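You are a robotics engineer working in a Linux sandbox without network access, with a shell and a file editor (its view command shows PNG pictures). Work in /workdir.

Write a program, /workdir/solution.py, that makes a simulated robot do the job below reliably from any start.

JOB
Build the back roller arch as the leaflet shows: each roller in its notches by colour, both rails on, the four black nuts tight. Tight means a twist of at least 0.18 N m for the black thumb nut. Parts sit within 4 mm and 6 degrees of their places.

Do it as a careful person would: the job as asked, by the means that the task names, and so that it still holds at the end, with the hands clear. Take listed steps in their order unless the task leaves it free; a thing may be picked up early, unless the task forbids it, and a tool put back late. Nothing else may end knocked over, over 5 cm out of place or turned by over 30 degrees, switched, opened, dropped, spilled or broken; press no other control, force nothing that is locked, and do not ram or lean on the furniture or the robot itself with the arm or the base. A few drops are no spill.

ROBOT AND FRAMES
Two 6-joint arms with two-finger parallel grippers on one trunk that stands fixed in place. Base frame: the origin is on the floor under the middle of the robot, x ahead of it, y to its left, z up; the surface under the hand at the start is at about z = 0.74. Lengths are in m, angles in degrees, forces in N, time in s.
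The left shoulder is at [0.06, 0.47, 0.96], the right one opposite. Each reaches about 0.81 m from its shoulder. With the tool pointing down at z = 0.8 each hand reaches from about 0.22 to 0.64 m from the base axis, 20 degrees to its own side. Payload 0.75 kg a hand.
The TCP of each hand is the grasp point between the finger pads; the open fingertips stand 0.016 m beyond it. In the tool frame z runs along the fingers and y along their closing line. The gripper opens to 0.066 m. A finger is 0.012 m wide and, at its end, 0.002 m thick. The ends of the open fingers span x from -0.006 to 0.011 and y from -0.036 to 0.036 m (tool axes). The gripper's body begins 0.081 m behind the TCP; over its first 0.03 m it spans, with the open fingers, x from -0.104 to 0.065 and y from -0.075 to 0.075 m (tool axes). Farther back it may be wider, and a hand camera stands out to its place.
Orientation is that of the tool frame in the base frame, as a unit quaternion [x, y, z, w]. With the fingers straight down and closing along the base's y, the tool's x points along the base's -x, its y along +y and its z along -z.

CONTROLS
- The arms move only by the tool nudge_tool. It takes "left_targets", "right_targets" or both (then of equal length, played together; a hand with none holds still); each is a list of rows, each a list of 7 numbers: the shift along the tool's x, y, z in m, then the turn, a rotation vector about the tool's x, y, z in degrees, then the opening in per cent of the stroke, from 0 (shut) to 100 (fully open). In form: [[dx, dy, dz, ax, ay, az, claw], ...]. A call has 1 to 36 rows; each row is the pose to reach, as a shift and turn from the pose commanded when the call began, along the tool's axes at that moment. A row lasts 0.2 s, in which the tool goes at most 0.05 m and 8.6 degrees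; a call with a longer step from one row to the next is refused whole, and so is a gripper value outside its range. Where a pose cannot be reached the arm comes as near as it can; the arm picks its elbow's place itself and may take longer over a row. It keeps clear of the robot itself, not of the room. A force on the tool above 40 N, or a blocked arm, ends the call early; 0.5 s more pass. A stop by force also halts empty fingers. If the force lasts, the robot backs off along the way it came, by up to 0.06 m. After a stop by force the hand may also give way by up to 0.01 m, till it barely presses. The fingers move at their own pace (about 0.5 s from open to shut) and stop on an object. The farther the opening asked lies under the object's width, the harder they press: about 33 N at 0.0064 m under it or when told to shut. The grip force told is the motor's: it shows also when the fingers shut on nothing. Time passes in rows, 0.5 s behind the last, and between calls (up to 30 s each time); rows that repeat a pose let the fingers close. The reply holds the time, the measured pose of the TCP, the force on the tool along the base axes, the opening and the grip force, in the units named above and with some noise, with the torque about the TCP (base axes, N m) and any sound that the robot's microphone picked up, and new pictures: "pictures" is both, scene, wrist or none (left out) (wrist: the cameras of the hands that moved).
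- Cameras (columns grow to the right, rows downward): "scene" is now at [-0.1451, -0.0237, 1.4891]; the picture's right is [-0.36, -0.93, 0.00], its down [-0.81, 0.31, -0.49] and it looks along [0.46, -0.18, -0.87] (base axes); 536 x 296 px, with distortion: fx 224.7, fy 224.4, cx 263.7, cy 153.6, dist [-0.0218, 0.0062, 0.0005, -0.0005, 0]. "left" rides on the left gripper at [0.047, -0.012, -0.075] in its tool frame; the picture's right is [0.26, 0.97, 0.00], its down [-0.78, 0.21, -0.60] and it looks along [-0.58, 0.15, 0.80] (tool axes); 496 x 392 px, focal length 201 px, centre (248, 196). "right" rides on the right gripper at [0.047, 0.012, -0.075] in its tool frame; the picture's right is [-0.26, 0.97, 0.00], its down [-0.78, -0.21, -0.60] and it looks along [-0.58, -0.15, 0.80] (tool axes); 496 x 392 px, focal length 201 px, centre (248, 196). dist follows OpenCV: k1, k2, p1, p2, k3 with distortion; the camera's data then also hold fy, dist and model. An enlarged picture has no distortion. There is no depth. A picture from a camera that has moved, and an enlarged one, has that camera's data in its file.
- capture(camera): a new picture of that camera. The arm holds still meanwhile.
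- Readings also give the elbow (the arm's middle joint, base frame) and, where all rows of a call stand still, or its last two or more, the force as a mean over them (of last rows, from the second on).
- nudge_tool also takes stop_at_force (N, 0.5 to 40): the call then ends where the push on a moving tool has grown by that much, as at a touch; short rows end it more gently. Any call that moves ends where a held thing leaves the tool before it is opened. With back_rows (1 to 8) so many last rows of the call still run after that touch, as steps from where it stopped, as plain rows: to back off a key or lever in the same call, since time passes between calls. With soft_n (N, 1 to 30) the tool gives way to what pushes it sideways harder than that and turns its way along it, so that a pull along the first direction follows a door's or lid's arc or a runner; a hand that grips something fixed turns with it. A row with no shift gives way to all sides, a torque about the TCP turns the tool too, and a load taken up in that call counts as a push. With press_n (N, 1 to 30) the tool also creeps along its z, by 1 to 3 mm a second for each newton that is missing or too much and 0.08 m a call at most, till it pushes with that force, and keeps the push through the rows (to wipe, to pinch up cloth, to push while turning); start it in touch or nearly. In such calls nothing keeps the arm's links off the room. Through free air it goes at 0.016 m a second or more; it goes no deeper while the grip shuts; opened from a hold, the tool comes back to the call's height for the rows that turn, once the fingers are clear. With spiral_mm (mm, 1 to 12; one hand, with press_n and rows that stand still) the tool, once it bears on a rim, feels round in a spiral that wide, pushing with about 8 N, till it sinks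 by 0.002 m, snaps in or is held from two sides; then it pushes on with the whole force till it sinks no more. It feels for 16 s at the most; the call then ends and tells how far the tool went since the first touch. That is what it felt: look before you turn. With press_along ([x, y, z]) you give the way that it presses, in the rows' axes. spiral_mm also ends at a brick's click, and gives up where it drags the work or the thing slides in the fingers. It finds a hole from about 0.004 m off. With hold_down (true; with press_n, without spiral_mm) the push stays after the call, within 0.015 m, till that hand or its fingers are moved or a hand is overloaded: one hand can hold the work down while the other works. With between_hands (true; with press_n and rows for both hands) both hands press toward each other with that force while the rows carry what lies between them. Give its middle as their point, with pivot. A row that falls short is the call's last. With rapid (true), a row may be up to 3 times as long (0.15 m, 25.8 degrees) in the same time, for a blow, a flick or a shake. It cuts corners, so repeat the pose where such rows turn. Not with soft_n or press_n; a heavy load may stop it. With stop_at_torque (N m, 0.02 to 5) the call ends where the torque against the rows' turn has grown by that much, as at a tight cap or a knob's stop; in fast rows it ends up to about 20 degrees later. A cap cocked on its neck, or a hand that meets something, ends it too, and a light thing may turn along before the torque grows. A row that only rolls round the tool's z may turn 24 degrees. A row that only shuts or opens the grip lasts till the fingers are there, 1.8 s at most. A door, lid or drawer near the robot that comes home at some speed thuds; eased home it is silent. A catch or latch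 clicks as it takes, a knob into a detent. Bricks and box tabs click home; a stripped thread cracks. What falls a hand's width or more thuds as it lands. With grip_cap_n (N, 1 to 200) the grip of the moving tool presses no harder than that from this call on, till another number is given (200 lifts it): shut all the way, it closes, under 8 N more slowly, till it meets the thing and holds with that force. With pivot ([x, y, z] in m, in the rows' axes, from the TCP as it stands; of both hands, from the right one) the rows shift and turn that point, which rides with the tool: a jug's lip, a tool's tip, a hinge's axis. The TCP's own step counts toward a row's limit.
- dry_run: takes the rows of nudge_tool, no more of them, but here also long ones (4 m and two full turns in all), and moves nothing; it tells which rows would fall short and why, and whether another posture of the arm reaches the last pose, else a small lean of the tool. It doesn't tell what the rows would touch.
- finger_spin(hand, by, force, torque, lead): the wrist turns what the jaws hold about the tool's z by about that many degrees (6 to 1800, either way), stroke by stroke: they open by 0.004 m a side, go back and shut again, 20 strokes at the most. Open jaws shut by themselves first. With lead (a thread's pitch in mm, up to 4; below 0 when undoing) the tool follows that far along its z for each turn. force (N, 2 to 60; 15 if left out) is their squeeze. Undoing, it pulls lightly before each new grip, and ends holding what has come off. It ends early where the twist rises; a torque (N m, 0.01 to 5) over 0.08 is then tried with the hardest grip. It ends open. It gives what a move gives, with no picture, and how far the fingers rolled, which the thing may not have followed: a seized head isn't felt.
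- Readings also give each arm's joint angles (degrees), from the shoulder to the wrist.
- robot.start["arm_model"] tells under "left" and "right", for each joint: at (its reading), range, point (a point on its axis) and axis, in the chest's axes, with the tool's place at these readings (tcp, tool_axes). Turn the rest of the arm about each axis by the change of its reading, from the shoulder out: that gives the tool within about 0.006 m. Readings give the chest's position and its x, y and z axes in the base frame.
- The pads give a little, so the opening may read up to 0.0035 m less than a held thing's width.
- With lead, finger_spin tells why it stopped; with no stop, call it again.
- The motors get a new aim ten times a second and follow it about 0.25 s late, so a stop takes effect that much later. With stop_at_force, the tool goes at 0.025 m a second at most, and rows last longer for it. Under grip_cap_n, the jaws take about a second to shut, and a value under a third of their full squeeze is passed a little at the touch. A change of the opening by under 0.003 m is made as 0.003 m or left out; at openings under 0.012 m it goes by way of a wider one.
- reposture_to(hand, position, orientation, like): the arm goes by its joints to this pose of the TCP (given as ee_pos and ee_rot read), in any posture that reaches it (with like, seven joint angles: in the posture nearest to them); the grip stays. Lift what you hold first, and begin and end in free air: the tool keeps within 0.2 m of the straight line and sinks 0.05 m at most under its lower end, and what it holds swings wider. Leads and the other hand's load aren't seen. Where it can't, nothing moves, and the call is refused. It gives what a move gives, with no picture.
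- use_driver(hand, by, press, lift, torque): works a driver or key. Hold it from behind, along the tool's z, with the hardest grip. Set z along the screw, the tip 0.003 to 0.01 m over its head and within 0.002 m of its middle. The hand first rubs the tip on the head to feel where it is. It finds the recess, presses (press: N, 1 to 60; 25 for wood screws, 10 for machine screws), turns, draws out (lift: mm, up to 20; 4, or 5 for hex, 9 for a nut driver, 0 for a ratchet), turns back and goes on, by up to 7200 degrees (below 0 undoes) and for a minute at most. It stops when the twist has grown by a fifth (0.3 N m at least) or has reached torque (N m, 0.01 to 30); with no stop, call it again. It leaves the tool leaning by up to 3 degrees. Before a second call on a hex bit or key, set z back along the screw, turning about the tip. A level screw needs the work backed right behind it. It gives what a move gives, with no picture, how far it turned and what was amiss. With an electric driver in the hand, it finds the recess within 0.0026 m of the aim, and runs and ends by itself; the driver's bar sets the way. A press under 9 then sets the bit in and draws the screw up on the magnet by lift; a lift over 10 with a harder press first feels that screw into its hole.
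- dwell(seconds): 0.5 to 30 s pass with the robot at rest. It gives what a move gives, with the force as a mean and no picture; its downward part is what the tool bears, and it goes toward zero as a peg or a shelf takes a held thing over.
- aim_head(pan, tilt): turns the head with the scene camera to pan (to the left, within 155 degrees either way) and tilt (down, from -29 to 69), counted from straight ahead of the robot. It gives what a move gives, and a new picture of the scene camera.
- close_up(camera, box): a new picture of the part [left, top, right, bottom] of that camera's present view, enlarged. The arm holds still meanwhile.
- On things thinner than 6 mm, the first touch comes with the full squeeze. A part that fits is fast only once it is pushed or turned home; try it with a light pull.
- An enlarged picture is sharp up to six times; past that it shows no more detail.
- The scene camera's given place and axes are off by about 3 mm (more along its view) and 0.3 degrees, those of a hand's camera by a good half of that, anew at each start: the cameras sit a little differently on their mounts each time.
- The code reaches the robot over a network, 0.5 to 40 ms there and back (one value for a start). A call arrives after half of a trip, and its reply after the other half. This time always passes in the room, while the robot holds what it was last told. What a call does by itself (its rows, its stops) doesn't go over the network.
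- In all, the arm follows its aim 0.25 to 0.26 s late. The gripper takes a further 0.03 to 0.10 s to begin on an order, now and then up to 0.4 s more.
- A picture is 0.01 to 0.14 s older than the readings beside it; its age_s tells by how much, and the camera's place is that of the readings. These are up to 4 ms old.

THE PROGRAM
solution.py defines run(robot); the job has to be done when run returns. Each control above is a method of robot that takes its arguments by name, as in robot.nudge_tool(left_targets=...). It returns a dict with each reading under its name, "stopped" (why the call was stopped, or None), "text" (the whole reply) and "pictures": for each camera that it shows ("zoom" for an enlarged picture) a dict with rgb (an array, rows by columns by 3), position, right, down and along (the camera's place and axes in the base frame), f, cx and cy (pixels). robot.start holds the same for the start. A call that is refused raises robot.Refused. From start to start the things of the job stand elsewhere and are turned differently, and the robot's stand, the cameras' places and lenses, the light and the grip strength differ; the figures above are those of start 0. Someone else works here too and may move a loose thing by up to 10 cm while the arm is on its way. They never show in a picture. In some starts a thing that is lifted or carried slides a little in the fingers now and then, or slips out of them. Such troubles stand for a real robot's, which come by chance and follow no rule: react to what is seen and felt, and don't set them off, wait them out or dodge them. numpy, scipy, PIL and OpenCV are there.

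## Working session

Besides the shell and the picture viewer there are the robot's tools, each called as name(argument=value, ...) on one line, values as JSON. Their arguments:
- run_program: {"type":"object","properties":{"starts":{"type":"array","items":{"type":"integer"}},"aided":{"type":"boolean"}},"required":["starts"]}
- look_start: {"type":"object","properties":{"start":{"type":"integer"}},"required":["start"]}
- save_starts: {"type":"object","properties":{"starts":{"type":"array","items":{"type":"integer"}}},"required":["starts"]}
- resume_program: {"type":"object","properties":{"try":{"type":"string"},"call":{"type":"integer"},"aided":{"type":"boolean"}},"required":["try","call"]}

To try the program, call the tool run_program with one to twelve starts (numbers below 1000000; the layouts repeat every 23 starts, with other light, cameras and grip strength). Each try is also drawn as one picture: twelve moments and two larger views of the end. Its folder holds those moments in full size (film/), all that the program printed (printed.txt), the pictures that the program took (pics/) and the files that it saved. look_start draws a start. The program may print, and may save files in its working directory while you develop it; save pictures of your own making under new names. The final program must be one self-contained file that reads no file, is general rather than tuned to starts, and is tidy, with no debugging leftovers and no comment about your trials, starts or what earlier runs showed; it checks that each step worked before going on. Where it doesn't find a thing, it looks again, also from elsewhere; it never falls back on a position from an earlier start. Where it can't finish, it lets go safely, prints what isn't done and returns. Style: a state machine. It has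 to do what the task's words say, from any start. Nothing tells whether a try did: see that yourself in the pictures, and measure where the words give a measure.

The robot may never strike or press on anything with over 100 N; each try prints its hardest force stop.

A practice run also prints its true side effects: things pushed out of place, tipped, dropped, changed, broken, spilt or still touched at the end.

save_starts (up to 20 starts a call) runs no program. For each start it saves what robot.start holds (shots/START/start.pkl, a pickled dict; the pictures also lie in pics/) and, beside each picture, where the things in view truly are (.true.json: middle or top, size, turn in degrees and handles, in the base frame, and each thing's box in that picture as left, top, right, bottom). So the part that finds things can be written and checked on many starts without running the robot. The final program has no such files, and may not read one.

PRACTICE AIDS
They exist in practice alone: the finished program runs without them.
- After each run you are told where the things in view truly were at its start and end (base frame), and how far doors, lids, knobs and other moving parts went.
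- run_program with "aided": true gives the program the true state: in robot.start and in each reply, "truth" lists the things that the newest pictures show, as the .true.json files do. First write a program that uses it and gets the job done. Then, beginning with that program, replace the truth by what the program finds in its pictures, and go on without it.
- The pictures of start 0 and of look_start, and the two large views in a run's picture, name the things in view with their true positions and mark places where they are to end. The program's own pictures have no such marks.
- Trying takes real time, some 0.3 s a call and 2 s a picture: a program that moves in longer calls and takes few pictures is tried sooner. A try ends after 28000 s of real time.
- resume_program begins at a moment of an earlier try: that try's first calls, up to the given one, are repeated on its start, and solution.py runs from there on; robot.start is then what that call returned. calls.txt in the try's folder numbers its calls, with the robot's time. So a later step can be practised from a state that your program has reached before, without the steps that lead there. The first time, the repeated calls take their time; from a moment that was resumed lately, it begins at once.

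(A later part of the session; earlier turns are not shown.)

```bash
cd /workdir/dev; cat p6_bench.py p7b_relay.py p8_job.py
```

```text
# ---------------------------------------------------------------- the bench: parts, seats and cameras

PLAIN, SURE, GONE = 0.66, 0.5, 0.45  # qualities of a fit
ON_TABLE = {FRAME: spread((4, 4, 0.3), (0.15, 0.1, 2)), RAIL: spread((4, 4, 0.4), (1, 0.1, 2)),
            ROLLER: spread((4, 4, 2.5), (2, 0.3, 6)), NUT: spread((4, 4, 0.3), (0.5, 0.5, 1))}
ASKEW = {RAIL: spread(5, (10, 2, 2)), ROLLER: spread(7, (10, 0.3, 10)), NUT: spread(4, (12, 12, 1))}
STILL = spread((0.2, 0.2, 0), (0, 0, 0.05))
NUDGED = {FRAME: spread((4, 4, 0), (0, 0, 1.5)), RAIL: spread((6, 6, 0), (0, 0, 2)),
          ROLLER: spread((5, 5, 2), (2, 0, 6)), NUT: spread((6, 6, 0), 0)}
IN_SEAT = {RAIL: spread((0.5, 0.5, 0.2), (0.4, 0.05, 0.15)), ROLLER: spread((0.6, 1.2, 0.7), (0.3, 0.1, 0.5)),
           NUT: spread((0.2, 0.2, 0.4), 0.3)}
LEAFLET = ("black", "teal", "beige")  # the pairs of rollers, from the top of the arch outward


Find = namedtuple("Find", "quality place cov")


class Part(Body):
    def __init__(self, belief, name, shape, colour):
        super().__init__(belief, ON_TABLE[shape])
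        self.name, self.shape, self.colour = name, shape, colour
        self.found, self.home = False, None
        self.awkward, self.relays = False, 0
        self.hints = []  # where to look for it, once it is lost

    def lose(self):
        self.put(self.pose, ON_TABLE[self.shape])
        self.found, self.hints = False, [self.pose[:3, 3]] * (self.shape is not FRAME)

    @property
    def loose(self):
        return self.found and self.parent is None


class Seat:
    """A place in the frame for one part. The frame's x points to the robot's left and its y toward the robot."""

    def __init__(self, name, shape, colour, place, cost=0.0):
        self.name, self.shape, self.colour, self.place, self.cost = name, shape, colour, place, cost
        self.part, self.tried, self.done = None, False, False

    def takes(self, part):
        return (part.shape, part.colour) == (self.shape, self.colour)


def stages():
    """The seats, grouped in the leaflet's order."""
    def at(*place):
        return pose(np.array(place) * MM)

    rollers = [[Seat(f"{side} {colour} roller", ROLLER, colour, at(k * u, 0, floor + ROLLER.AXLE))
                for side, k in SIDES.items()] for colour, (u, floor) in zip(LEAFLET, FRAME.NOTCHES)]
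    walls = {"far": -FRAME.STUD[1], "near": FRAME.STUD[1]}
    rails = [Seat(f"{wall} rail", RAIL, "brown", at(0, v, FRAME.FLAT), 8 * (v > 0)) for wall, v in walls.items()]
    nuts = [Seat(f"{wall} {side} nut", NUT, "black", at(k * FRAME.STUD[0], v, FRAME.FLAT + RAIL.THICK))
            for wall, v in walls.items() for side, k in SIDES.items()]
    return rollers + [rails, nuts]


class Bench:
    """Keeps track of the arms and the parts."""

    def __init__(self, robot):
        self.robot, self.belief = robot, Belief()
        self.arms = {side: Arm(self, side) for side in SIDES}
        self.head = Body(self.belief, spread(0.01, 0.001))
        self.scene_camera = Body(self.belief, spread((3, 3, 5), 0.3), parent=self.head)
        self.frame = Part(self.belief, "frame", FRAME, "wood")
        self.rollers = [Part(self.belief, colour + " roller", ROLLER, colour) for colour in 2 * LEAFLET[::-1]]
        self.rails = [Part(self.belief, "rail", RAIL, "brown") for _ in range(2)]
        self.nuts = [Part(self.belief, "nut", NUT, "black") for _ in range(4)]
        self.parts = [self.frame] + self.rollers + self.rails + self.nuts
        self.stages = stages()
        self.seats = sum(self.stages, [])
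        self.failures = Counter()  # how often an arm and a grip have failed with a part or at a seat
        self.misfits = 0  # views in a row that have not shown the frame in its place

    def call(self, control, **arguments):
        reply = getattr(self.robot, control)(**arguments)
        if "left_ee_pos" in reply:
            for arm in self.arms.values():
                arm.read(reply)
        return reply

    def other(self, arm):
        return self.arms["left" if arm.side == "right" else "right"]

    def spares(self, seat):
        """The loose parts that suit a seat."""
        return [part for part in self.parts if part.loose and seat.takes(part)]

    def intrusion(self, points, *ignored):
        """How deep the deepest of these points lies in a known part that no hand holds."""
        return max((part.shape.depths(apply(inv(part.pose), points)).max() for part in self.parts
                    if part.found and part not in ignored and not isinstance(part.parent, Arm)), default=-1)

    def clearance(self, points, *ignored):
        """How near these points come to the table or to a known part."""
        return min(points[:, 2].min() - TABLE_Z, -self.intrusion(points, *ignored))

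    def clash(self, tool, opening, *ignored):
        """A cost for how far a hand at this pose would run into things."""
        depths = (1 * MM - self.clearance(apply(tool, fingers(opening).probes), *ignored),
                  14 * MM - self.clearance(apply(tool, GRIPPER_BODY)))
        return 0.5 * np.maximum(depths, 0).sum() / MM

    def on_frame(self, part):
        spots = np.abs(apply(inv(self.frame.pose) @ part.pose, part.shape.spots))[:, :2]
        return (spots < (FRAME.LENGTH * MM, FRAME.OUTER * MM)).all(1).any()

    # pictures

    def aim_head(self, pan, tilt=47.0):
        self.overview = self.call("aim_head", pan=float(pan), tilt=float(tilt))["pictures"]["scene"]
        self.head.mean = camera_pose(self.overview)

    def close_up(self, name, camera, picture, point, zoom):
        """An enlarged picture round a point, given a whole picture of that camera."""
        seen = apply(inv(camera.pose), point)
        size = np.array(picture["rgb"].shape[1::-1])
        half = size / 2 / zoom
        middle = np.clip(seen[:2] / seen[2] * picture["f"] + (picture["cx"], picture["cy"]), half, size - half)
        return self.call("close_up", camera=name, box=np.r_[middle - half, middle + half].tolist())["pictures"]["zoom"]

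    def scene_view(self, point, zoom):
        return View(self.close_up("scene", self.scene_camera, self.overview, point, zoom), self.scene_camera)

    def hand_view(self, arm, point=None, zoom=3):
        """A view from a hand: whole, or enlarged round a point."""
        if point is None:
            picture = self.call("capture", camera=arm.side)["pictures"][arm.side]
        else:
            picture = self.close_up(arm.side, arm.camera, self.robot.start["pictures"][arm.side], point, zoom)
        return View(picture, arm.camera, Hand(arm.gap))

    # fitting

    def fit(self, view, part):
        others = [(other.shape, other.pose) for other in self.parts if other.found and other is not part]
        others += [(Hand(arm.gap, whole=True), arm.pose) for arm in self.arms.values() if arm.camera is not view.camera]
        return Fit(view, part.shape, part.colour, *self.belief.expect(view.camera, part),
                   [(shape, inv(place) @ part.pose) for shape, place in others])

    def observe(self, view, part):
        """Learns a part's pose from a view if it fits there. Gives the fit."""
        fit = self.fit(view, part)
        if fit.quality > SURE:
            self.belief.learn(view.camera, part, fit.pose, fit.cov)
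        return fit

    def track(self, views, part, *shifts):
        """Follows a part, with all that is seated in it, taking a larger shift only if it fits clearly better.

        Gives how well it fits, or nan if it is out of sight.
        """
        group = [part] + [other for other in self.parts if other.parent is part and other.found]
        sights = list(itertools.product(views, group))
        before, tried = self.belief.snapshot(), []
        for rank, shift in enumerate(shifts):
            self.belief.restore(before)
            part.loosen(shift)
            fits = [self.observe(*sight) for sight in sights]
            counts = [min(fit.count, 120) for fit in fits]
            if sum(counts) > 25:
                quality = np.average([fit.quality for fit in fits], weights=counts)
                tried.append((quality - 0.04 * rank, quality, self.belief.snapshot()))
                sights = [sights[k] for k in np.argsort(counts)[::-1] if counts[k]]
        _, quality, after = max(tried, key=lambda trial: trial[0], default=(0, np.nan, before))
        self.belief.restore(after if quality > SURE else before)
        return quality

    def look(self, *arms):
        """Takes views from these hands and follows the frame in them."""
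        views = [self.hand_view(arm) for arm in arms]
        quality = self.follow_frame(views)
        self.misfits = 0 if quality > SURE else self.misfits + (quality < 0.8 * GONE)
        if self.misfits > 1:
            self.misfits = 0
            raise Trouble("the frame is not where it was")
        return views

    def follow_frame(self, views):
        for seat in self.seats:
            if seat.done:
                seat.part.put(self.frame.pose @ seat.place, IN_SEAT[seat.shape], self.frame)
        return self.track(views, self.frame, STILL, NUDGED[FRAME])

    # finding

    def finds(self, view, part, count, tumbled):
        """Where a missing part fits in a view, the best first."""
        hue = {"beige": "wood"}
        alike = [(other.shape, other.pose) for other in self.parts
                 if other.found and hue.get(other.colour, other.colour) == hue.get(part.colour, part.colour)]
        finds = []
        for place in hunt(view, part.shape, np.where(view.covered(alike), 0.35, view.colour(part.colour)), count, tumbled):
            reversed_frame = part is self.frame and place[1, 0] < 0
            part.put(place @ HALF_TURN if reversed_frame else place, (ASKEW if tumbled else ON_TABLE)[part.shape])
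            fit = self.fit(view, part)
            place = view.camera.pose @ fit.pose
            sunk = max(0, TABLE_Z - 3 * MM - apply(place, part.shape.corners)[:, 2].min())
            if fit.quality > SURE and fit.count > 40 and self.vacant(part.shape, place):
                finds.append(Find(fit.quality - 15 * sunk * tumbled, place, fit.cov))
        return sorted(finds, key=lambda find: -find.quality)

    def search(self, view):
        """Looks through a view for the missing parts. For those that may have tumbled it only notes hints."""
        finds = {}
        for part in self.parts:
            if part.found or any(self.find_seated(view, seat, part) for seat in self.seats):
                continue
            tumbled = part.home is not None and part is not self.frame
            kind = part.shape, part.colour, tumbled
            if kind not in finds:
                finds[kind] = self.finds(view, part, 14 if part.shape is NUT else 8, tumbled)
            find = next((find for find in finds[kind] if self.vacant(part.shape, find.place)), None)
            if find and tumbled:
                point = find.place[:3, 3]
                part.hints = [hint for hint in part.hints if np.linalg.norm(hint - point) > 0.04] + [point]
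            elif find and find.quality > PLAIN:
                part.put(find.place, ON_TABLE[part.shape])
                part.found = self.observe(view, part).quality > SURE
                part.home = part.pose if part.found else None

    def find_seated(self, view, seat, part):
        """Whether a part that was lost at a seat is in it after all."""
        if seat.part or not seat.tried or not self.frame.found or not seat.takes(part):
            return False
        doubt = spread((0, 0, 3), 0) if seat.shape is NUT else 0
        part.put(self.frame.pose @ seat.place, IN_SEAT[seat.shape] + doubt, self.frame)
        fit = self.fit(view, part)
        if fit.quality > 0.6 and fit.count > 40:
            self.observe(view, part)
            seat.part, seat.done, part.found = part, seat.shape is not NUT, True
        return part.found

    def vacant(self, shape, place):
        """Whether a part could be there without running through a known one."""
        spots = apply(place, shape.spots)
        return not any((part.shape.depths(apply(inv(part.pose), spots)) > 0).mean() > 0.15
                       for part in self.parts if part.found)

    def confirm_seats(self, view):
        """Opens the seats again from which a roller or a rail has gone."""
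        for seat in self.seats:
            if seat.done and seat.shape is not NUT:
                fit = self.fit(view, seat.part)
                if fit.count > 40 and fit.quality < GONE:
                    seat.part.lose()
                    seat.part, seat.done = None, False

    def review(self, view):
        """Confirms the parts in a view, forgets those that are gone and looks for the missing ones."""
        quality = self.follow_frame([view]) if self.frame.found else np.nan
        if quality < GONE:
            self.frame.lose()
        elif quality > SURE and view.camera is self.scene_camera:
            self.confirm_seats(view)
        for part in self.parts[1:]:
            if part.loose and self.track([view], part, STILL, NUDGED[part.shape]) < GONE:
                part.lose()
        self.search(view)

    def park(self, arm):
        home = tool_pose((0.24, 0.44 * SIDES[arm.side], 1.05), -0.2 * SIDES[arm.side])
        if apart(arm.pose, home) > 0.05:
            arm.travel(home)

    def look_from_head(self):
        for arm in self.arms.values():
            self.park(arm)
        self.aim_head(0)
        self.review(self.scene_view((0.52, -0.03, TABLE_Z), 2.2))
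        middle = self.frame.pose[1, 3] if self.frame.found else 0
        for side in SIDES.values():
            self.review(self.scene_view((0.52, middle + 0.16 * side, TABLE_Z), 3.3))

    def hover(self, point, height):
        """Brings a hand's camera over a point. Gives the arm."""
        options = []
        for arm, aside, pitch in itertools.product(self.arms.values(), (0, -70, 70, -140, 140), (0, 15, 30, 45)):
            tool = tool_pose(point, arm.bearing(point) + aside * DEG, pitch * DEG) @ pose((0.5 * height, 0, -height))
            options.append((4 * arm.strain(tool) + abs(pitch - 20) * DEG + abs(aside) / 200 + self.clash(tool, OPEN)
                            + np.linalg.norm(point - shoulder(arm.side)), arm, tool))
        _, arm, tool = cheapest(options, "place to look from")
        self.park(self.other(arm))
        arm.claw = OPEN
        arm.travel(tool)
        return arm

    def look_from_above(self, x, y):
        self.review(self.hand_view(self.hover(np.array([x, y, TABLE_Z]), 0.19)))

    def inspect(self, part, point):
        """Looks closely for a lost part at a point, in whatever way it lies, and checks from a second side."""
        def closely():
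            self.look(arm)
            return self.hand_view(arm, point, zoom) if zoom else self.hand_view(arm)

        height, zoom = {RAIL: (0.17, None), ROLLER: (0.13, 1.6), NUT: (0.11, 2.4)}[part.shape]
        point = np.r_[point[:2], min(point[2], TABLE_Z + 0.05)]
        arm = self.hover(point, height)
        view = closely()
        if any(self.find_seated(view, seat, part) for seat in self.seats):
            return
        firsts = self.finds(view, part, 14, True)[:5]
        if firsts:
            point = firsts[0].place[:3, 3]
            swings = [pose(point, way) @ pose(-point) @ arm.pose for way in grid((-0.25, 0.25), (-0.25, 0.25), [0])]
            arm.go(min(swings, key=lambda tool: arm.strain(tool) + self.clash(tool, OPEN)), 0.02)
            view, seconds = closely(), []
            for quality, place, cov in firsts:
                part.put(place, cov + 0.1 * ASKEW[part.shape])
                seconds.append((quality + self.fit(view, part).quality, place, cov))
            _, place, cov = max(seconds, key=lambda second: second[0])
            part.put(place, cov + 0.1 * ASKEW[part.shape])
            part.found = self.observe(view, part).quality > SURE
            if part.shape is not ROLLER and tilt_of(part.pose) < 12 * DEG and part.pose[2, 3] < TABLE_Z + 0.007:
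                part.put(flat(*part.pose[:2, 3], yaw_of(part.pose)), ON_TABLE[part.shape])
                self.observe(view, part)

class Relay(Skill):
    """Moves a part that lies badly to a free place, from where it can be taken as usual."""
    DETOUR = DEAREST = 60

    def rests(self, part):
        """Poses in which the part may be let go, each with a cost."""
        return [(other.home, 0) for other in self.bench.parts if other.shape is part.shape and other.home is not None]

    def spots(self, part):
        """The best few rests that are free, as seats."""
        goals = [self.frame.pose @ seat.place for seat in self.bench.seats if seat.takes(part) and not seat.part]
        return [Seat(part.name, part.shape, part.colour, inv(self.frame.pose) @ place,
                     cost + 20 * min(apart(place, goal) for goal in goals))
                for place, cost in self.rests(part)
                if self.bench.intrusion(apply(place, part.shape.corners), part) < -5 * MM]

    def placing(self, arm, grip, seat):
        return self.handling(arm, grip, self.frame.pose @ seat.place, grip.release, *self.moved)

    def over_spot(self, height):
        return raised(aligned(self.place @ self.way.placing, self.part, self.place, self.part.shape.AXIS), height)

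    def set_down(self):
        self.taken_at = self.over_spot(0)
        self.carry(self.over_spot(0.03))
        self.arm.go(self.over_spot(0.008))
        self.watch()
        self.arm.go(self.over_spot(0), 0.003)
        self.let_go()
        self.part.put(self.place, ON_TABLE[self.part.shape] + NUDGED[self.part.shape])
        if tilt_of(self.place) > 5 * DEG:
            self.part.lose()
        self.withdraw()

    def work(self, part):
        self.moved, part.relays = [part], part.relays + 1
        self.pick(self.plan([part], self.spots(part)).taking)
        self.lift(0.035)
        self.set_down()


class RollerRelay(Relay):
    GRIPS = [Grip(backed(tool_pose((0, 0, 0), np.pi / 2, pitch), -0.004), abs(pitch), *RollerFit.GRIPS[0][2:])
             for pitch in np.arange(-20, 21, 10) * DEG]
    GRIPS += [Grip(tool_pose((0, k * ROLLER.BALL_AT * MM, 0), np.pi / 2, pitch), 2, *RollerFit.GRIPS[-1][2:])
              for k in (1, -1) for pitch in np.arange(-30, 41, 10) * DEG]
    GUISES = RollerFit.GUISES


class NutRelay(Relay):
    """Also rights a nut, in two goes if it lies upside down: first on its rim, then on its foot."""
    GRIPS = NutFit.GRIPS + [Grip(backed(tool_pose((0, 0, 0.008), 0, pitch), 0.002), 1, *NutFit.GRIPS[0][2:])
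                            for pitch in np.r_[-175:0:10, 45:180:10] * DEG]
    GUISES = SPINS

    def rests(self, part):
        """On the bare table where the rails lay."""
        points = sorted((apply(rail.home, (u, 0, 0)) for rail in self.bench.rails for u in np.arange(-0.12, 0.17, 0.04)),
                        key=lambda point: np.linalg.norm(point - part.pose[:3, 3]))[:8]
        turns = [(np.eye(3), 0)]
        if tilt_of(part.pose) > 60 * DEG:
            points = points[::2]
            turns += [(rot((0, 0, yaw)) @ rot((0, tilt * DEG, 0)), cost) for yaw in np.arange(0, 360, 45) * DEG
                      for tilt, cost in ((25, 3), (90, 12), (100, 13))]
        places = [(pose(point, turn), cost) for point in points for turn, cost in turns]
        return [(raised(place, TABLE_Z - apply(place, NUT.corners)[:, 2].min()), cost) for place, cost in places]


class RailOffer(Skill):
    """Takes a stray rail near one end, by its flanks or its faces, and holds it out for the other hand to fit."""
    GRIPS = [Grip(pose(np.array([u, 0, arc(u) + RAIL.THICK / 2]) * MM, (0, np.arctan(arc(u - 0.5) - arc(u + 0.5)), 0))
                  @ pose(turn=(roll * DEG, 0, 0)) @ tool_pose((0, 0, 0.0012), 0, pitch * DEG), 0, (0.005, 0.0185),
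                  0.026 if roll else 0.034, 0.032)
             for u, roll, pitch in grid((-160, -110), (-90, 0, 90), range(-15, 46, 15))]
    GUISES = RailFit.GUISES

    def takings(self, rail):
        """Ways to take the rail. The hand may lean across its faces, since the squeeze rolls it flush."""
        for arm, grip, lean in itertools.product(self.arms, self.GRIPS, np.arange(-30, 31, 15) * DEG):
            if lean == 0 or grip.opening < 0.03:
                point = (grip.tool @ PINCH)[:3, 3]
                tool = backed(pose(point, (lean, 0, 0)) @ pose(-point) @ grip.tool, 0.005 * abs(lean))
                cost, taking = self.handling(arm, grip._replace(tool=tool), rail.pose, grip.opening, rail)
                yield cost + 8 * abs(lean) + self.bench.failures[rail, arm, id(grip)], arm, grip, tool, taking

    def offer(self):
        """The tool's pose with the rail's free end toward the other hand and rolled to suit both."""
        arm, options = self.arm, []
        for x, yaw, roll in grid((0.35, 0.41, 0.47), (60, 90, 120), (-50, -40, 0, 40, 50)):
            place = pose((x, 0, TABLE_Z + 0.12), rot((0, 0, -SIDES[arm.side] * yaw * DEG)) @ rot((roll * DEG, 0, 0)))
            tool, theirs = place @ inv(self.part.mean), [place @ grip.tool for grip in RailFit.GRIPS[2:5]]
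            if min(tilt_of(tool), tilt_of(theirs[-1])) > 110 * DEG:
                options.append((effort(arm, tool) + min(effort(self.bench.other(arm), other) for other in theirs)
                                + 4 * (tool[2, 2] + theirs[0][2, 2]) + abs(yaw - 90) / 60 + 5 * x, tool))
        return cheapest(options, "other hand")[1]

    def work(self, rail):
        _, arm, self.grip, tool, taking = cheapest(self.takings(rail), "rail")
        self.arm, self.part, rail.relays = arm, rail, rail.relays + 1
        rail.put(rail.pose @ taking @ inv(tool), spread(4, 2))
        self.pick(tool)
        rail.mean = rail.mean @ tool @ inv(self.grip.tool)
        self.lift(0.04)
        start, offer = arm.pose, self.offer()
        turn = arm.heading(offer) - arm.heading(start)
        clear = (0.42, 0.16 * SIDES[arm.side], CLEAR_Z)
        self.carry(*(pose(clear, rot((0, 0, share * turn)) @ start[:3, :3]) for share in (0, 0.5, 1)), offer)

    def leave(self):
        self.let_go()
        self.withdraw()
        self.bench.park(self.arm)


# ---------------------------------------------------------------- the job

class Job:
    """A state machine: each state does its work and gives the next state."""
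    FITS = {ROLLER: RollerFit, RAIL: RailFit, NUT: NutFit}
    RELAYS = {ROLLER: RollerRelay, NUT: NutRelay}
    PATIENCE = 9  # troubles and detours since a seat was last filled

    def __init__(self, robot):
        self.robot, self.bench = robot, Bench(robot)
        self.skill, self.setbacks, self.most_done = None, 0, 0
        self.shifts = self.draws = 0

    def run(self):
        state = self.survey
        while state:
            try:
                state = state()
            except (Trouble, self.robot.Refused) as trouble:
                print("Trouble:", trouble)
                self.setbacks += 1
                state = self.recover if self.setbacks < self.PATIENCE + 3 else self.report

    def open_seats(self):
        """The unfinished seats of the first unfinished stage."""
        return next(filter(None, ([seat for seat in stage if not seat.done] for stage in self.bench.stages)), [])

    def lacking(self):
        """Whether something is still to be found for the next step."""
        seats = [seat for seat in self.open_seats() if not seat.part]
        return not self.bench.frame.found or bool(seats) and len(self.bench.spares(seats[0])) < len(seats)

    def strays(self):
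        """The loose parts of the present stage that can't be taken as usual."""
        return [part for part in self.bench.parts if part.loose and part.shape is self.open_seats()[0].shape
                and (part.awkward or tilt_of(part.pose) > 12 * DEG or self.bench.on_frame(part))]

    def survey(self):
        self.bench.look_from_head()
        return self.search

    def search(self):
        """Follows up the hints, and looks over the table with the hands while something is lacking."""
        bench = self.bench
        middle = bench.frame.pose[1, 3] if bench.frame.found else 0
        spots = [(x, middle + aside) for aside in (-0.25, 0, 0.25) for x in (0.42, 0.64)]
        while True:
            for part in bench.parts:
                while part.hints and not part.found:
                    bench.inspect(part, part.hints.pop())
            if not spots or not self.lacking():
                break
            bench.look_from_above(*spots.pop())
        if not bench.frame.found:
            raise Trouble("the frame is not to be seen")
        return self.decide

    def decide(self):
        bench, seats = self.bench, self.open_seats()
        done = sum(seat.done for seat in bench.seats)
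        if done > self.most_done:
            self.most_done, self.setbacks = done, 0
        if not seats or self.setbacks >= self.PATIENCE:
            return self.finish
        if not done and self.shifts < 3 and FrameShift(bench).best_place() is not None:
            return self.shift_frame
        if seats[0].shape is RAIL and self.draws < 4 and max(map(EndDraw(bench).wanted, bench.arms.values())) > 0.012:
            return self.draw_end
        if self.strays():
            return self.hand_over if seats[0].shape is RAIL else self.relay
        return self.assemble

    def relay(self):
        part = self.strays()[0]
        self.skill = self.RELAYS[part.shape](self.bench)
        self.skill.work(part)
        self.setbacks += 1
        return self.decide if part.found else self.survey

    def hand_over(self):
        rail, giver, taker = self.strays()[0], RailOffer(self.bench), RailFit(self.bench)
        self.skill = giver
        giver.work(rail)
        taker.take_over(rail, self.open_seats())
        giver.leave()
        self.skill = taker
        taker.watch()
        taker.fit()
        return self.survey

    def shift_frame(self):
        self.shifts += 1
        self.skill = FrameShift(self.bench)
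        self.skill.work()
        return self.decide

    def draw_end(self):
        self.draws += 1
        self.skill = EndDraw(self.bench)
        self.skill.work()
        return self.decide

    def assemble(self):
        seats = self.open_seats()
        self.skill = self.FITS[seats[0].shape](self.bench)
        self.skill.work(seats)
        return self.survey if self.lacking() or seats[0].shape not in [seat.shape for seat in self.open_seats()] else self.decide

    def recover(self):
        if self.skill:
            self.skill.abandon()
        for arm in self.bench.arms.values():
            for part in self.bench.parts:
                if part.parent is arm:
                    part.lose()
            if arm.claw == 0:
                arm.back_off()
        return self.survey if self.setbacks < self.PATIENCE else self.finish

    def finish(self):
        for arm in self.bench.arms.values():
            self.bench.park(arm)
        return self.report

    def report(self):
        undone = [seat.name for seat in self.bench.seats if not seat.done]
        print("Not done: " + ", ".join(undone) if undone else "The arch is built.")


def run(robot):
    Job(robot).run()
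```

```bash
cd /workdir/dev; sed -n 1,330p p7_skills.py
```

```text
# ---------------------------------------------------------------- handling

PITCHES = np.arange(0, 41, 5) * DEG
SPINS = [pose(turn=(0, 0, turn)) for turn in np.arange(0, 360, 15) * DEG]

# The tool's pose in a part's axes, a cost, the part's width there, and the openings to come and to leave with.
Grip = namedtuple("Grip", "tool cost width opening release")
# An arm and a grip, with the tool's poses in the axes of the part as it lies and of the seat.
Way = namedtuple("Way", "cost arm grip part taking seat placing")


def effort(arm, *tools):
    """What it costs an arm to work at these poses."""
    return 4 * arm.strain(*tools, *(raised(tool, 0.05) for tool in tools))


def against(miss):
    """The sideways shift with which to press a part on again after it has missed its seat by so much."""
    return np.clip(-0.7 * miss, -2 * MM, 2 * MM) * (1, 1, 0)


def aligned(tool, held, place, axis):
    """The pose next to this one at which the held part has its origin and one axis as the place has them."""
    has, wanted = (tool @ held.mean)[:3, axis], place[:3, axis]
    tool = pose(turn=np.cross(has, wanted) * np.sign(has @ wanted)) @ tool
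    return shifted(tool, place[:3, 3] - (tool @ held.mean)[:3, 3])


class Skill:
    """What the steps share: choosing a way, picking a part up, following it in the fingers and letting it go."""
    GRIPS, GUISES = [], []  # the guises are the turns after which the part looks the same
    DETOUR, DEAREST = 6, 25

    def __init__(self, bench):
        self.bench, self.frame, self.arms = bench, bench.frame, list(bench.arms.values())
        self.way = self.arm = self.grip = self.part = self.seat = self.taken_at = None

    @property
    def place(self):
        return self.frame.pose @ self.seat.place

    def handling(self, arm, grip, place, opening, *ignored):
        """The cost of the easiest way to hold a part at this place, and the tool's pose in the place's axes."""
        options = []
        for guise in self.GUISES:
            tool = place @ guise @ grip.tool
            lean = np.pi - tilt_of(tool)
            if lean < 60 * DEG:
                aside = arm.heading(tool) - arm.bearing(tool[:3, 3])
                options.append((effort(arm, tool) + 1.5 * lean + 0.3 * aside ** 2, guise @ grip.tool))
        best = np.inf, None
        for cost, tool in sorted(options, key=lambda option: option[0]):
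            if cost < best[0]:
                best = min(best, (cost + self.bench.clash(place @ tool, opening, *ignored), tool), key=lambda way: way[0])
        return best

    def placing(self, arm, grip, seat):
        return self.handling(arm, grip, self.frame.pose @ seat.place, grip.release)

    def ways(self, parts, seats):
        """All ways that cost little more than the seat would from the best place to take the part."""
        ways, floors, failures = [], {}, self.bench.failures
        for arm, grip in itertools.product(self.arms, self.GRIPS):
            takings = [self.handling(arm, grip, part.pose, grip.opening, part) for part in parts]
            for seat in seats:
                cost, placing = self.placing(arm, grip, seat)
                cost += grip.cost + seat.cost + failures[seat, arm, id(grip)]
                floors[seat] = min(floors.get(seat, np.inf), cost)
                ways += [Way(cost + more + failures[part, arm, id(grip)] + 4 * apart(part.pose, self.frame.pose @ seat.place),
                             arm, grip, part, taking, seat, placing) for part, (more, taking) in zip(parts, takings)]
        return [way for way in ways if way.cost < floors[way.seat] + self.DETOUR + 10 * way.part.relays]

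    def plan(self, parts, seats):
        """Pairs the parts with the seats and gives the way for the easiest pair."""
        best = {}
        for way in sorted(self.ways(parts, seats), key=lambda way: way.cost):
            if way.cost < self.DEAREST:
                best.setdefault((parts.index(way.part), seats.index(way.seat)), way)
        costs = np.full((len(parts), len(seats)), 100.0)
        for pair, way in best.items():
            costs[pair] = way.cost
        paired = [best[pair] for pair in zip(*linear_sum_assignment(costs)) if pair in best]
        for part in parts:
            part.awkward = not paired
        self.way = way = cheapest(paired, "next place")
        self.arm, self.grip, self.part, self.seat = way.arm, way.grip, way.part, way.seat
        return way

    def sight(self):
        """Makes sure that the part still lies where the hand is heading."""
        if not self.bench.track(self.bench.look(self.arm), self.part, STILL, NUDGED[self.part.shape]) > GONE:
            self.lose("is not where it was")

    def grasp(self, taking):
        """Shuts the fingers on the part with the tool at this pose in the part's axes."""
        arm, part = self.arm, self.part
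        if not part.parent:
            self.bench.park(self.bench.other(arm))
        arm.claw, near = self.grip.opening, backed(taking, 0.035)
        arm.travel(raised(part.pose @ near, 0.05))
        self.sight()
        arm.go(part.pose @ near)
        self.sight()
        arm.settle(part.pose @ near, 1 * MM)
        arm.go(part.pose @ taking)
        self.bench.track(self.bench.look(arm), part, STILL, NUDGED[part.shape])
        arm.settle(part.pose @ taking, 1.5 * MM, 3)
        arm.set_claw(0, 4)
        self.check_grip()

    def pick(self, taking):
        arm, part = self.arm, self.part
        self.grasp(taking)
        self.taken_at, pads = arm.pose, arm.pose @ PINCH
        between = inv(pads) @ part.pose
        between[1, 3] -= (between @ taking @ PINCH)[1, 3]
        part.put(pads @ between, spread((2, 0.25, 2), (1.5, 3, 1.5), inv(between)), arm)

    def holds(self):
        least, most = self.grip.width
        return least < self.arm.gap < most

    def check_grip(self):
        if not self.holds():
            self.lose("is not between the fingers")

    def lose(self, how):
        self.part.lose()
        raise Trouble(f"the {self.part.name} {how}")

    def follow_held(self, views):
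        """Follows the part as it may have slid between the pads."""
        self.check_grip()
        pads = inv(self.part.mean) @ PINCH
        slides = [spread((s, 0.05 * s, s), (0.3 * s, s, 0.3 * s), pads) for s in (0.2, 2.5, 8)]
        if self.bench.track(views, self.part, *slides) < SURE:
            raise Trouble(f"the {self.part.name} has swung round in the fingers")

    def watch(self):
        self.follow_held(self.bench.look(self.arm))

    def lift(self, height):
        start = self.arm.pose
        self.arm.go(raised(start, height))
        if self.arm.pose[2, 3] - start[2, 3] < height / 3:
            self.let_go()
            self.withdraw()
            self.lose("does not come free")
        self.watch()

    def carry(self, *stops):
        """Takes the held part by these poses to the last one, no higher than the things on the way need."""
        arm, shape = self.arm, self.part.shape
        load = np.vstack([apply(self.part.mean, np.vstack([shape.corners, shape.spots])), fingers(OPEN / 2).probes[::7]])
        for z in np.arange(max(arm.pose[2, 3], stops[-1][2, 3]), CLEAR_Z + 0.05, 0.01).tolist() + [CLEAR_Z + 0.05]:
            way = [arm.above(tool, z) for tool in (arm.pose, *stops)]
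            tools = [blend(a, b, share) for a, b in zip(way, way[1:]) for share in np.linspace(0, 1, 25)]
            if self.bench.clearance(np.vstack([apply(tool, load) for tool in tools]), self.part) > 0.014:
                break
        arm.go_by(way + [stops[-1]], 0.02)
        self.watch()

    def let_go(self):
        self.arm.go(self.arm.pose)
        self.arm.set_claw(self.grip.release, 3)
        self.taken_at = None
        self.frame.loosen(spread((0.6, 0.6, 0), (0, 0, 0.2)))

    def withdraw(self):
        back = backed(self.arm.pose, 0.03)
        self.arm.go_by([back, raised(back, 0.02)], 0.009)

    def leave_seated(self):
        self.part.put(self.place, IN_SEAT[self.part.shape], self.frame)
        self.seat.part, self.seat.done = self.part, True

    def abandon(self):
        """Notes that this way has failed, and puts what is still in the hand back where it was taken."""
        self.bench.failures.update((what, self.arm, id(self.grip)) for what in (self.part, self.seat))
        back, self.taken_at = self.taken_at, None
        if back is not None and self.arm.gap > 0.003:
            self.bench.other(self.arm).back_off()
            self.bench.park(self.bench.other(self.arm))
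            self.arm.travel(raised(back, 0.03), 0.02)
            self.arm.go(back, 0.005)


class FrameShift(Skill):
    """Slides the empty frame by its near wall to where both arms reach its studs well."""

    def best_place(self):
        bench, now = self.bench, self.frame.pose
        rest = grid((-32, 0, 32), (-62, 62), [0]) * MM
        things = [(apply(part.pose, rest if part.shape is ROLLER else part.shape.spots),
                   0.007 if part.shape is ROLLER else 0.026) for part in bench.parts[1:] if part.found]
        points = np.concatenate([some[:, 0] + 1j * some[:, 1] for some, _ in things])
        firsts = np.cumsum([0] + [len(some) for some, _ in things[:-1]])
        steps = grid(np.arange(-0.14, 0.001, 0.004), np.arange(-0.06, 0.061, 0.006), np.arange(-22, 23, 2) * DEG)

        def placed(share):
            moved = steps * share + (now[0, 3], now[1, 3], yaw_of(now))
            return moved[:, :1] + 1j * moved[:, 1:2], np.exp(1j * moved[:, 2:])

        def clearance(middle, way):
            local = (points - middle) / way
            return np.minimum.reduceat(np.hypot(np.maximum(np.abs(local.real) - FRAME.LENGTH * MM, 0),
                                                np.maximum(np.abs(local.imag) - FRAME.OUTER * MM, 0)), firsts, axis=1)

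        least = np.minimum([margin for _, margin in things], clearance(*placed(0))[0] - 0.002)
        free = np.all([(clearance(*placed(share)) >= least).all(1) for share in (0.25, 0.5, 0.75, 1)], axis=0)
        middle, way = placed(1)
        far_studs = middle + way * (np.array([1, -1]) * FRAME.STUD[0] - 1j * FRAME.STUD[1]) * MM
        reaches = np.abs(far_studs - [complex(*shoulder(side)[:2]) for side in SIDES])
        moves = np.linalg.norm(steps * (1, 1, 0.18), axis=1)
        costs = np.maximum(reaches, 0.57).max(1) + 0.3 * reaches.mean(1) + 0.1 * moves + 0.1 * np.abs(way.real[:, 0])
        best = np.argmin(np.where(free, costs, np.inf))
        if costs[best] < costs[np.argmin(moves)] - 0.008:
            return flat(middle[best, 0].real, middle[best, 0].imag, np.angle(way[best, 0]))
        return None

    def work(self):
        goal, self.part = self.best_place(), self.frame
        if goal is None:
            return
        options = []
        for arm, u, pitch in itertools.product(self.arms, (0, 48, 96), PITCHES):
            point = np.array([u * SIDES[arm.side], FRAME.STUD[1], FRAME.FLAT + arc(u) - 8]) * MM
            tool = tool_pose(point, np.pi * (arm.side == "left"), pitch)
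            options.append((effort(arm, self.frame.pose @ tool, goal @ tool) + 2 * pitch + u / 96, arm, tool))
        cost, self.arm, tool = cheapest(options, "frame")
        self.grip = Grip(tool, cost, (0.0127, 0.0187), 0.034, 0.024)
        self.pick(tool)
        try:
            self.arm.go(goal @ inv(self.frame.mean), 0.008)
            self.follow_held([self.bench.hand_view(self.arm)])
            self.arm.go(goal @ inv(self.frame.mean), 0.004)
            self.let_go()
        finally:
            now = self.frame.pose
            self.frame.put(flat(now[0, 3], now[1, 3], yaw_of(now)), ON_TABLE[FRAME])
        self.withdraw()
        self.sight()


class EndDraw(Skill):
    """Draws an end of the loaded frame nearer by its near stud, for the work at its far stud."""
    GRIPS = [Grip(tool_pose((0, 0, 0), 0, pitch), 0, (0.0015, 0.009), 0.02, 0.02) for pitch in PITCHES]
    GUISES = SPINS
    EASY_REACH = 0.59
    LIMIT = 0.042  # from the stud to where the rollers lay; the empty rest has then given way by 0.016

    def stud(self, arm, v):
        return pose(np.array([SIDES[arm.side] * FRAME.STUD[0], v * FRAME.STUD[1], FRAME.STUD_TOP - 6]) * MM)

    def wanted(self, arm):
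        """How far this arm's end is to come."""
        far, near = (self.frame.pose @ self.stud(arm, v) for v in (-1, 1))
        excess = np.linalg.norm((far[:3, 3] - shoulder(arm.side))[:2]) - self.EASY_REACH
        homes = sorted((part.home for part in self.bench.rollers), key=lambda home: apart(home, near))
        room = near[0, 3] - np.median([home[0, 3] for home in homes[:3]]) - self.LIMIT
        return min(1.3 * excess, room, 0.06)

    def work(self):
        self.arm = arm = max(self.arms, key=self.wanted)
        stud, self.part = self.stud(arm, 1), self.frame
        _, tool, self.grip = cheapest([(*self.handling(arm, grip, self.frame.pose @ stud, grip.opening), grip)
                                       for grip in self.GRIPS], "near stud")
        self.grasp(stud @ tool)
        start, other_end = arm.pose, apply(self.frame.pose, (-stud[0, 3], 0, 0))
        arm.go(shifted(start, self.wanted(arm) * self.frame.pose[:3, 1]), 0.003)
        self.let_go()
        way = (arm.pose - start)[:3, 3] @ self.frame.pose[:3, 1]
        self.frame.mean = turned(self.frame.pose, other_end, way / (2 * stud[0, 3]))
        self.frame.loosen(NUDGED[FRAME])
        self.withdraw()
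        self.sight()


class RollerFit(Skill):
    """Carries a roller by its waist, or else by a ball, and lowers its axle into a pair of notches."""
    GRIPS = [Grip(backed(tool_pose((0, 0, 0), np.pi / 2, pitch), -0.004), abs(pitch - 5 * DEG), (0.018, 0.032),
                  0.040, 0.037) for pitch in PITCHES[:4]]
    GRIPS += [Grip(tool_pose((0, -ROLLER.BALL_AT * MM, 0), np.pi / 2, pitch), 4, (0.038, 0.046), 0.053, 0.048)
              for pitch in PITCHES[1::2]]
    GUISES = [end @ pose(turn=(0, roll, 0)) for end in (pose(), HALF_TURN) for roll in np.arange(-42, 43, 7) * DEG]

    def over_seat(self, height):
        return raised(aligned(self.place @ self.way.placing, self.part, self.place, 1), height)

    def reconsider(self):
        """Chooses the hand's lean at the seat anew for the way the roller has come to sit in the fingers."""
        tool = self.grip.tool @ inv(self.place @ self.way.placing) @ self.over_seat(0)
        _, placing = cheapest([self.placing(self.arm, self.grip._replace(tool=tool), self.seat)], self.seat.name)
        self.way = self.way._replace(placing=placing)

    def axle_misses(self):
        """How far the axle is from its seat in each notch (frame axes)."""
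        now = inv(self.place) @ self.part.pose
        ends = np.outer((1, -1), (0, FRAME.STUD[1] * MM, 0))
        return apply(now, ends * np.sign(now[1, 1])) - ends

    def in_notches(self, aside, along, above):
        misses = self.axle_misses()
        return (np.abs(misses[:, :2]) < (aside, along)).all() and (misses[:, 2] < above).all()

    def lower(self):
        """Gives whether the axle went down into both notches."""
        for _ in range(3):
            self.arm.go(self.over_seat(0.019), 0.008)
            self.arm.settle(self.over_seat(0.019), 1 * MM)
            self.watch()
            if np.abs(self.axle_misses()[:, :2]).max() < 1.8 * MM:
                break
        self.seat.tried, aside = True, np.zeros(3)
        for height in (0.005, 0.006, 0.008):
            self.arm.go(shifted(self.over_seat(0.001), aside), 0.005)
            self.watch()
            if self.in_notches(0.003, 0.004, height):
                return True
            aside = against((self.part.pose - self.place)[:3, 3])
        return False

    def work(self, seats):
        self.pick(self.plan(self.bench.spares(seats[0]), seats).taking)
        self.lift(0.05)
        self.reconsider()
        self.carry(self.over_seat(0.045))
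        if not any(self.lower() for _ in range(3)):
            raise Trouble(f"the {self.part.name} does not go into its notches")
        self.let_go()
```

```bash
cd /workdir/dev; sed -n 330,630p p7_skills.py
```

```text
        self.let_go()
        self.part.put(self.place, IN_SEAT[ROLLER])
        self.withdraw()
        views = self.bench.look(self.arm)
        self.part.put(self.place, IN_SEAT[ROLLER], self.frame)
        quality = self.bench.track(views, self.part, STILL, spread(7, (7, 0, 7)))
        if not quality > SURE or not self.in_notches(0.0045, 0.0065, 0.008):
            self.lose("is not in its notches")
        self.leave_seated()


class RailFit(Skill):
    """Holds a rail near one end and threads it on two studs, far end first, while the other hand watches."""
    GRIPS = [Grip(tool_pose(np.array([146, 0, arc(146) + 5.5]) * MM, np.pi, pitch), 2 * abs(pitch - 25 * DEG),
                  (0.012, 0.018), 0.036, 0.022) for pitch in PITCHES[1:7]]
    GUISES = [pose(), HALF_TURN]
    STUD = (FRAME.STUD_TOP - FRAME.FLAT) * MM

    @staticmethod
    def end_for(arm):
        """The turn that points a seat's x toward the end that this arm holds."""
        return HALF_TURN if arm.side == "right" else pose()

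    def placing(self, arm, grip, seat):
        tool = self.end_for(arm) @ grip.tool
        return 3 * effort(arm, self.frame.pose @ seat.place @ tool), tool

    def lengthwise(self):
        return self.place @ self.end_for(self.arm)

    def over_seat(self, far, near):
        """The tool's pose with the rail's two holes so high above their seats."""
        slope = np.arcsin((far - near) / (2 * RAIL.HOLE * MM))
        return self.lengthwise() @ pose((0, 0, (far + near) / 2), (0, slope, 0)) @ inv(self.part.mean)

    def hole_misses(self):
        """How far the far and the near hole are from their seats."""
        holes = np.outer((-1, 1), (RAIL.HOLE * MM, 0, 0))
        return apply(inv(self.lengthwise()) @ self.part.pose, holes) - holes

    def far_stud(self):
        return apply(self.lengthwise(), (-RAIL.HOLE * MM, 0, self.STUD))

    def swing_round(self, target):
        """Turns the rail where it is clear of the leaflet, then carries it to the target."""
        start = self.arm.pose
        nearer = min((start, target), key=lambda tool: tool[0, 3])[:3, 3] - (0.015, 0, 0)
        self.carry(pose(nearer, start[:3, :3]), pose(nearer, target[:3, :3]), target)

    def bring_watcher(self):
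        self.watcher, options = self.bench.other(self.arm), []
        for aside, pitch in itertools.product(np.arange(-60, 61, 15) * DEG, PITCHES[5:]):
            tool = backed(tool_pose(self.far_stud(), yaw_of(self.lengthwise()) + aside, pitch), 0.085)
            options.append((effort(self.watcher, tool) + abs(aside) + 2 * abs(pitch - 30 * DEG), tool))
        self.watcher.claw = OPEN
        self.watcher.travel(cheapest(options, "far stud")[1])

    def watch_both(self, close=False):
        views = self.bench.look(self.arm, self.watcher)
        self.follow_held(views + ([self.bench.hand_view(self.watcher, self.far_stud())] if close else []))

    def line_up(self, hole, far, near):
        """Hovers till that hole is over its stud."""
        for _ in range(5):
            self.arm.go(self.over_seat(far, near), 0.004)
            self.watch_both(close=hole == 0)
            if np.linalg.norm(self.hole_misses()[hole, :2]) < 1 * MM:
                break

    def press_on(self, hole, far, near):
        """Lowers the rail, slides it on the stud's end if need be, and gives whether that hole went over the stud."""
        aside = np.zeros(3)
        for _ in range(3):
            self.arm.go(shifted(self.over_seat(far, near), aside), 0.004)
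            self.watch_both()
            miss = self.hole_misses()[hole]
            if miss[2] < self.STUD - 3 * MM:
                return np.linalg.norm(miss[:2]) < 2.5 * MM
            aside = against(self.lengthwise()[:3, :3] @ miss)
        return False

    def thread(self):
        """Gives whether both holes went over their studs."""
        self.arm.go(self.over_seat(0.029, 0.034), 0.005)
        self.watch_both()
        self.line_up(0, 0.024, 0.030)
        self.seat.tried = True
        if not self.press_on(0, 0.012, 0.026):
            return False
        for _ in range(3):
            self.line_up(1, 0.009, 0.024)
            if self.press_on(1, 0.006, 0.011):
                return self.press_on(0, 0.002, 0.003)
        return False

    def work(self, seats):
        way = self.plan(self.bench.spares(seats[0]), seats)
        self.part.put(self.part.pose @ way.taking @ inv(way.grip.tool), ON_TABLE[RAIL])
        self.pick(way.grip.tool)
        self.lift(0.03)
        self.fit()

    def take_over(self, rail, seats):
        """Takes the free end of a rail that the other hand holds out."""
        self.arms, self.GUISES = [self.bench.other(rail.parent)], [pose()]
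        self.pick(self.plan([rail], seats).taking)
        self.taken_at = self.frame.pose @ pose((0, 0.12, 0.012)) @ self.way.placing  # on the empty rest

    def fit(self):
        self.swing_round(self.over_seat(0.05, 0.055))
        self.bring_watcher()
        self.watch_both(close=True)
        if not any(self.thread() for _ in range(5)):
            raise Trouble("the rail does not go over the studs")
        self.let_go()
        self.part.put(self.place, IN_SEAT[RAIL])
        self.withdraw()
        views = self.bench.look(self.arm, self.watcher)
        self.part.put(self.place, IN_SEAT[RAIL], self.frame)
        if not self.bench.track(views, self.part, STILL) > SURE:
            self.lose("does not lie on its wall")
        self.leave_seated()


class NutFit(Skill):
    """Sets a nut on a stud, runs it down stroke by stroke and tightens it."""
    GRIPS = [Grip(tool_pose((0, 0, 0.011), 0, pitch), 0, (0.0215, 0.0275), 0.042, 0.034) for pitch in PITCHES]
    GUISES = SPINS
    STUD = (FRAME.STUD_TOP - FRAME.FLAT - RAIL.THICK) * MM
    LEAD, TIGHT = 1 * MM, 0.28
    bias = np.zeros(3)  # how far off the stud the hand turns, against the frame's creeping

    def knob_grip(self, place, heading, pitch):
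        """Holds the knob so high that the open fingertips pass over the rail's rise."""
        return tool_pose(apply(place, (0, 0, 0.0118 + 0.003 * np.sin(pitch))), heading, pitch)

    def headings(self, arm, place, pitch):
        """The range of headings through which an arm can turn a nut at this place, from the highest down."""
        middle = arm.bearing(place[:3, 3])

        def fine(turn):
            tool = self.knob_grip(place, middle + turn, pitch)
            return arm.strain(tool) < 0.33 and self.bench.clearance(apply(tool, GRIPPER_BODY)) > 5 * MM

        ends = [list(itertools.takewhile(fine, way * np.arange(0, 111, 5) * DEG)) for way in (1, -1)]
        return (middle + ends[0][-1], ends[0][-1] - ends[1][-1]) if ends[0] else (middle, 0)

    def best_stroke(self, arm, place):
        """The pitch, first heading and span of the best stroke."""
        strokes = [(pitch, *self.headings(arm, place, pitch)) for pitch in PITCHES]
        return max(strokes, key=lambda stroke: min(stroke[2], 130 * DEG) - 2.5 * stroke[0] - 9 * (stroke[2] == 0))

    def placing(self, arm, grip, seat):
        place, pitch = self.frame.pose @ seat.place, PITCHES[[other is grip for other in self.GRIPS]][0]
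        first, span = self.headings(arm, place, pitch)
        span = min(span, 120 * DEG)
        first = min(first, arm.bearing(place[:3, 3]) + span / 2)
        return 2 / span + pitch if span else np.inf, (inv(place) @ self.knob_grip(place, first, pitch), span)

    def over_stud(self, height):
        return raised(aligned(self.place @ self.first_grip, self.part, self.place, 2), self.STUD + height)

    def miss(self):
        return (inv(self.place) @ self.part.pose)[:3, 3]

    def lower(self):
        """Gives whether the nut went over the stud's end."""
        for _ in range(4):
            self.arm.go(self.over_stud(0.003), 0.004)
            self.arm.settle(self.over_stud(0.003), 0.5 * MM, 5)
            self.watch()
            if np.linalg.norm(self.miss()[:2]) < 0.9 * MM:
                break
        self.seat.tried, aside = True, np.zeros(3)
        for _ in range(3):
            self.arm.go(shifted(self.over_stud(-0.006), aside), 0.002)
            self.arm.go(self.arm.pose, press=3)
            self.watch()
            if self.miss()[2] < self.STUD - 4.8 * MM:
                return np.linalg.norm(self.miss()[:2]) < 2.5 * MM
            aside = against((self.part.pose - self.place)[:3, 3])
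        return False

    def start(self, seats):
        way = self.plan(self.bench.spares(seats[0]), seats)
        self.first_grip, span = way.placing
        self.pick(way.taking)
        self.lift(0.03)
        self.follow_held([self.bench.hand_view(self.arm, apply(self.part.pose, (0, 0, 0.01)))])
        self.carry(self.over_stud(0.02))
        self.arm.go(self.over_stud(0.009))
        self.watch()
        if not any(self.lower() for _ in range(5)):
            raise Trouble("the nut does not go onto the stud")
        grip, height = self.over_stud(self.miss()[2] - self.STUD), self.miss()[2]
        self.part.put(raised(self.place, height), spread((0.2, 0.2, 1), 0.3), self.frame)
        self.seat.part = self.part
        self.stroke(grip, span)
        self.let_go()

    def screwed(self, grip, turn):
        return turned(grip, self.place[:3, 3] + self.bias, -turn)

    def stroke(self, grip, span):
        """Turns the nut clockwise from this grip. Gives whether the twist rose on the way."""
        rate = (4 if span < 121 * DEG else 7.3) * DEG
        tools = [self.screwed(grip, span * share) for share in eased(span / rate)]
        tools = itertools.takewhile(lambda tool: np.isfinite(self.arm.strain(tool)), tools)
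        path = [self.arm.reach(tool) for tool in tools] or [self.arm.q]
        try:
            self.arm.follow(path, press=1, stop_at_torque=0.15)
        except Stopped as stop:
            if "torque" not in str(stop):
                raise
            return True
        finally:
            done = abs(wrap(yaw_of(self.arm.pose @ inv(grip)) + span / 2) - span / 2)
            self.part.mean = raised(self.part.mean, -min(self.LEAD * done / (2 * np.pi), max(self.miss()[2], 0)))
        return False

    def regrip(self, heading, pitch, anchor):
        """Brings the open fingers round the nut to a new heading and shuts them. Gives the tool's pose."""
        arm = self.arm
        grip = self.knob_grip(self.part.pose, heading, pitch)
        if apart(arm.pose, grip) < 0.03:
            now, lean = arm.heading(arm.pose), np.pi - tilt_of(arm.pose @ PINCH)
            shares = eased(np.hypot(heading - now, 2 * (pitch - lean)) / (7.5 * DEG))
            arm.follow([arm.reach(self.knob_grip(self.part.pose, now + (heading - now) * share,
                                                 lean + (pitch - lean) * share)) for share in shares])
        else:
            self.bench.park(self.bench.other(arm))
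            arm.claw = self.grip.release
            arm.travel(raised(grip, 0.03))
            self.bench.look(arm)
            arm.go(self.knob_grip(self.part.pose, heading, pitch))
        self.part.put(raised(self.place, max(self.miss()[2], 0)), spread((0.2, 0.2, 0.5), 0.3), self.frame)
        self.bench.look(arm)
        self.bias = np.clip(0.3 * (anchor - self.place[:3, 3]), -1.5 * MM, 1.5 * MM) * (1, 1, 0)
        grip = shifted(self.knob_grip(self.part.pose, heading, pitch), self.bias)
        arm.settle(grip, 1 * MM, 4)
        if apart(arm.pose, grip) > 4.5 * MM:  # a fingertip stands on the knob
            arm.go_by([raised(grip, 0.012), grip], 0.004)
        arm.set_claw(0, 3)
        if not self.holds():
            self.seat.part = None
            self.lose("is not on its stud")
        return grip

    def twist(self):
        """The clockwise twist that the hand puts on the nut, by the torques about the upright and the tool's axis."""
        return (self.arm.torque[2] - self.arm.torque @ self.arm.pose[:3, 2]) / 2

    def tighten(self, grip, span):
        """Turns on in small steps. Gives whether the twist came to that of a tight nut."""
        seen = []
        for turn in np.arange(5 * DEG, min(span, 105 * DEG), 3.5 * DEG):
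            self.arm.go(self.screwed(grip, turn), 0.03, press=1)
            seen.append(self.twist())
            if len(seen) > 1 and np.mean(seen[-2:]) > self.TIGHT:
                break
        say('tighten', np.round(np.array(seen) * 100).astype(int))
        return max(np.convolve(seen, (0.5, 0.5))) > 0.8 * self.TIGHT

    def screw(self, seat):
        self.seat, self.part, self.grip = seat, seat.part, self.GRIPS[0]
        strokes = [(self.best_stroke(arm, self.place), arm) for arm in self.arms]
        (pitch, first, span), self.arm = max(strokes, key=lambda way: way[0][2] - way[0][0])
        say('stroke', self.arm.side, pitch / DEG, first / DEG, span / DEG)
        if span == 0:
            raise Trouble(f"no way to turn the {seat.name}")
        anchor, resists, tight = self.place[:3, 3], False, False
        middle = self.arm.bearing(anchor)
        for _ in range(int(10 * 2 * np.pi / min(span, 120 * DEG))):
            used = min(span, (220 if self.miss()[2] > 1.6 * MM else 120) * DEG)
            grip = self.regrip(np.clip(middle + used / 2, first - span + used, first), pitch, anchor)
            if resists and self.miss()[2] < 1.5 * MM:
                tight, resists = self.tighten(grip, used), False
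            else:
                resists = self.stroke(grip, used)
                if resists: say('resists', self.miss() * 1000)
            self.let_go()
            if tight:
                self.leave_seated()
                self.arm.go(raised(self.arm.pose, 0.03))
                return
        raise Trouble(f"the {seat.name} does not come tight")

    def work(self, seats):
        self.seat = next((seat for seat in seats if seat.part), None)
        if not self.seat:
            self.start(seats)
        self.screw(self.seat)
```

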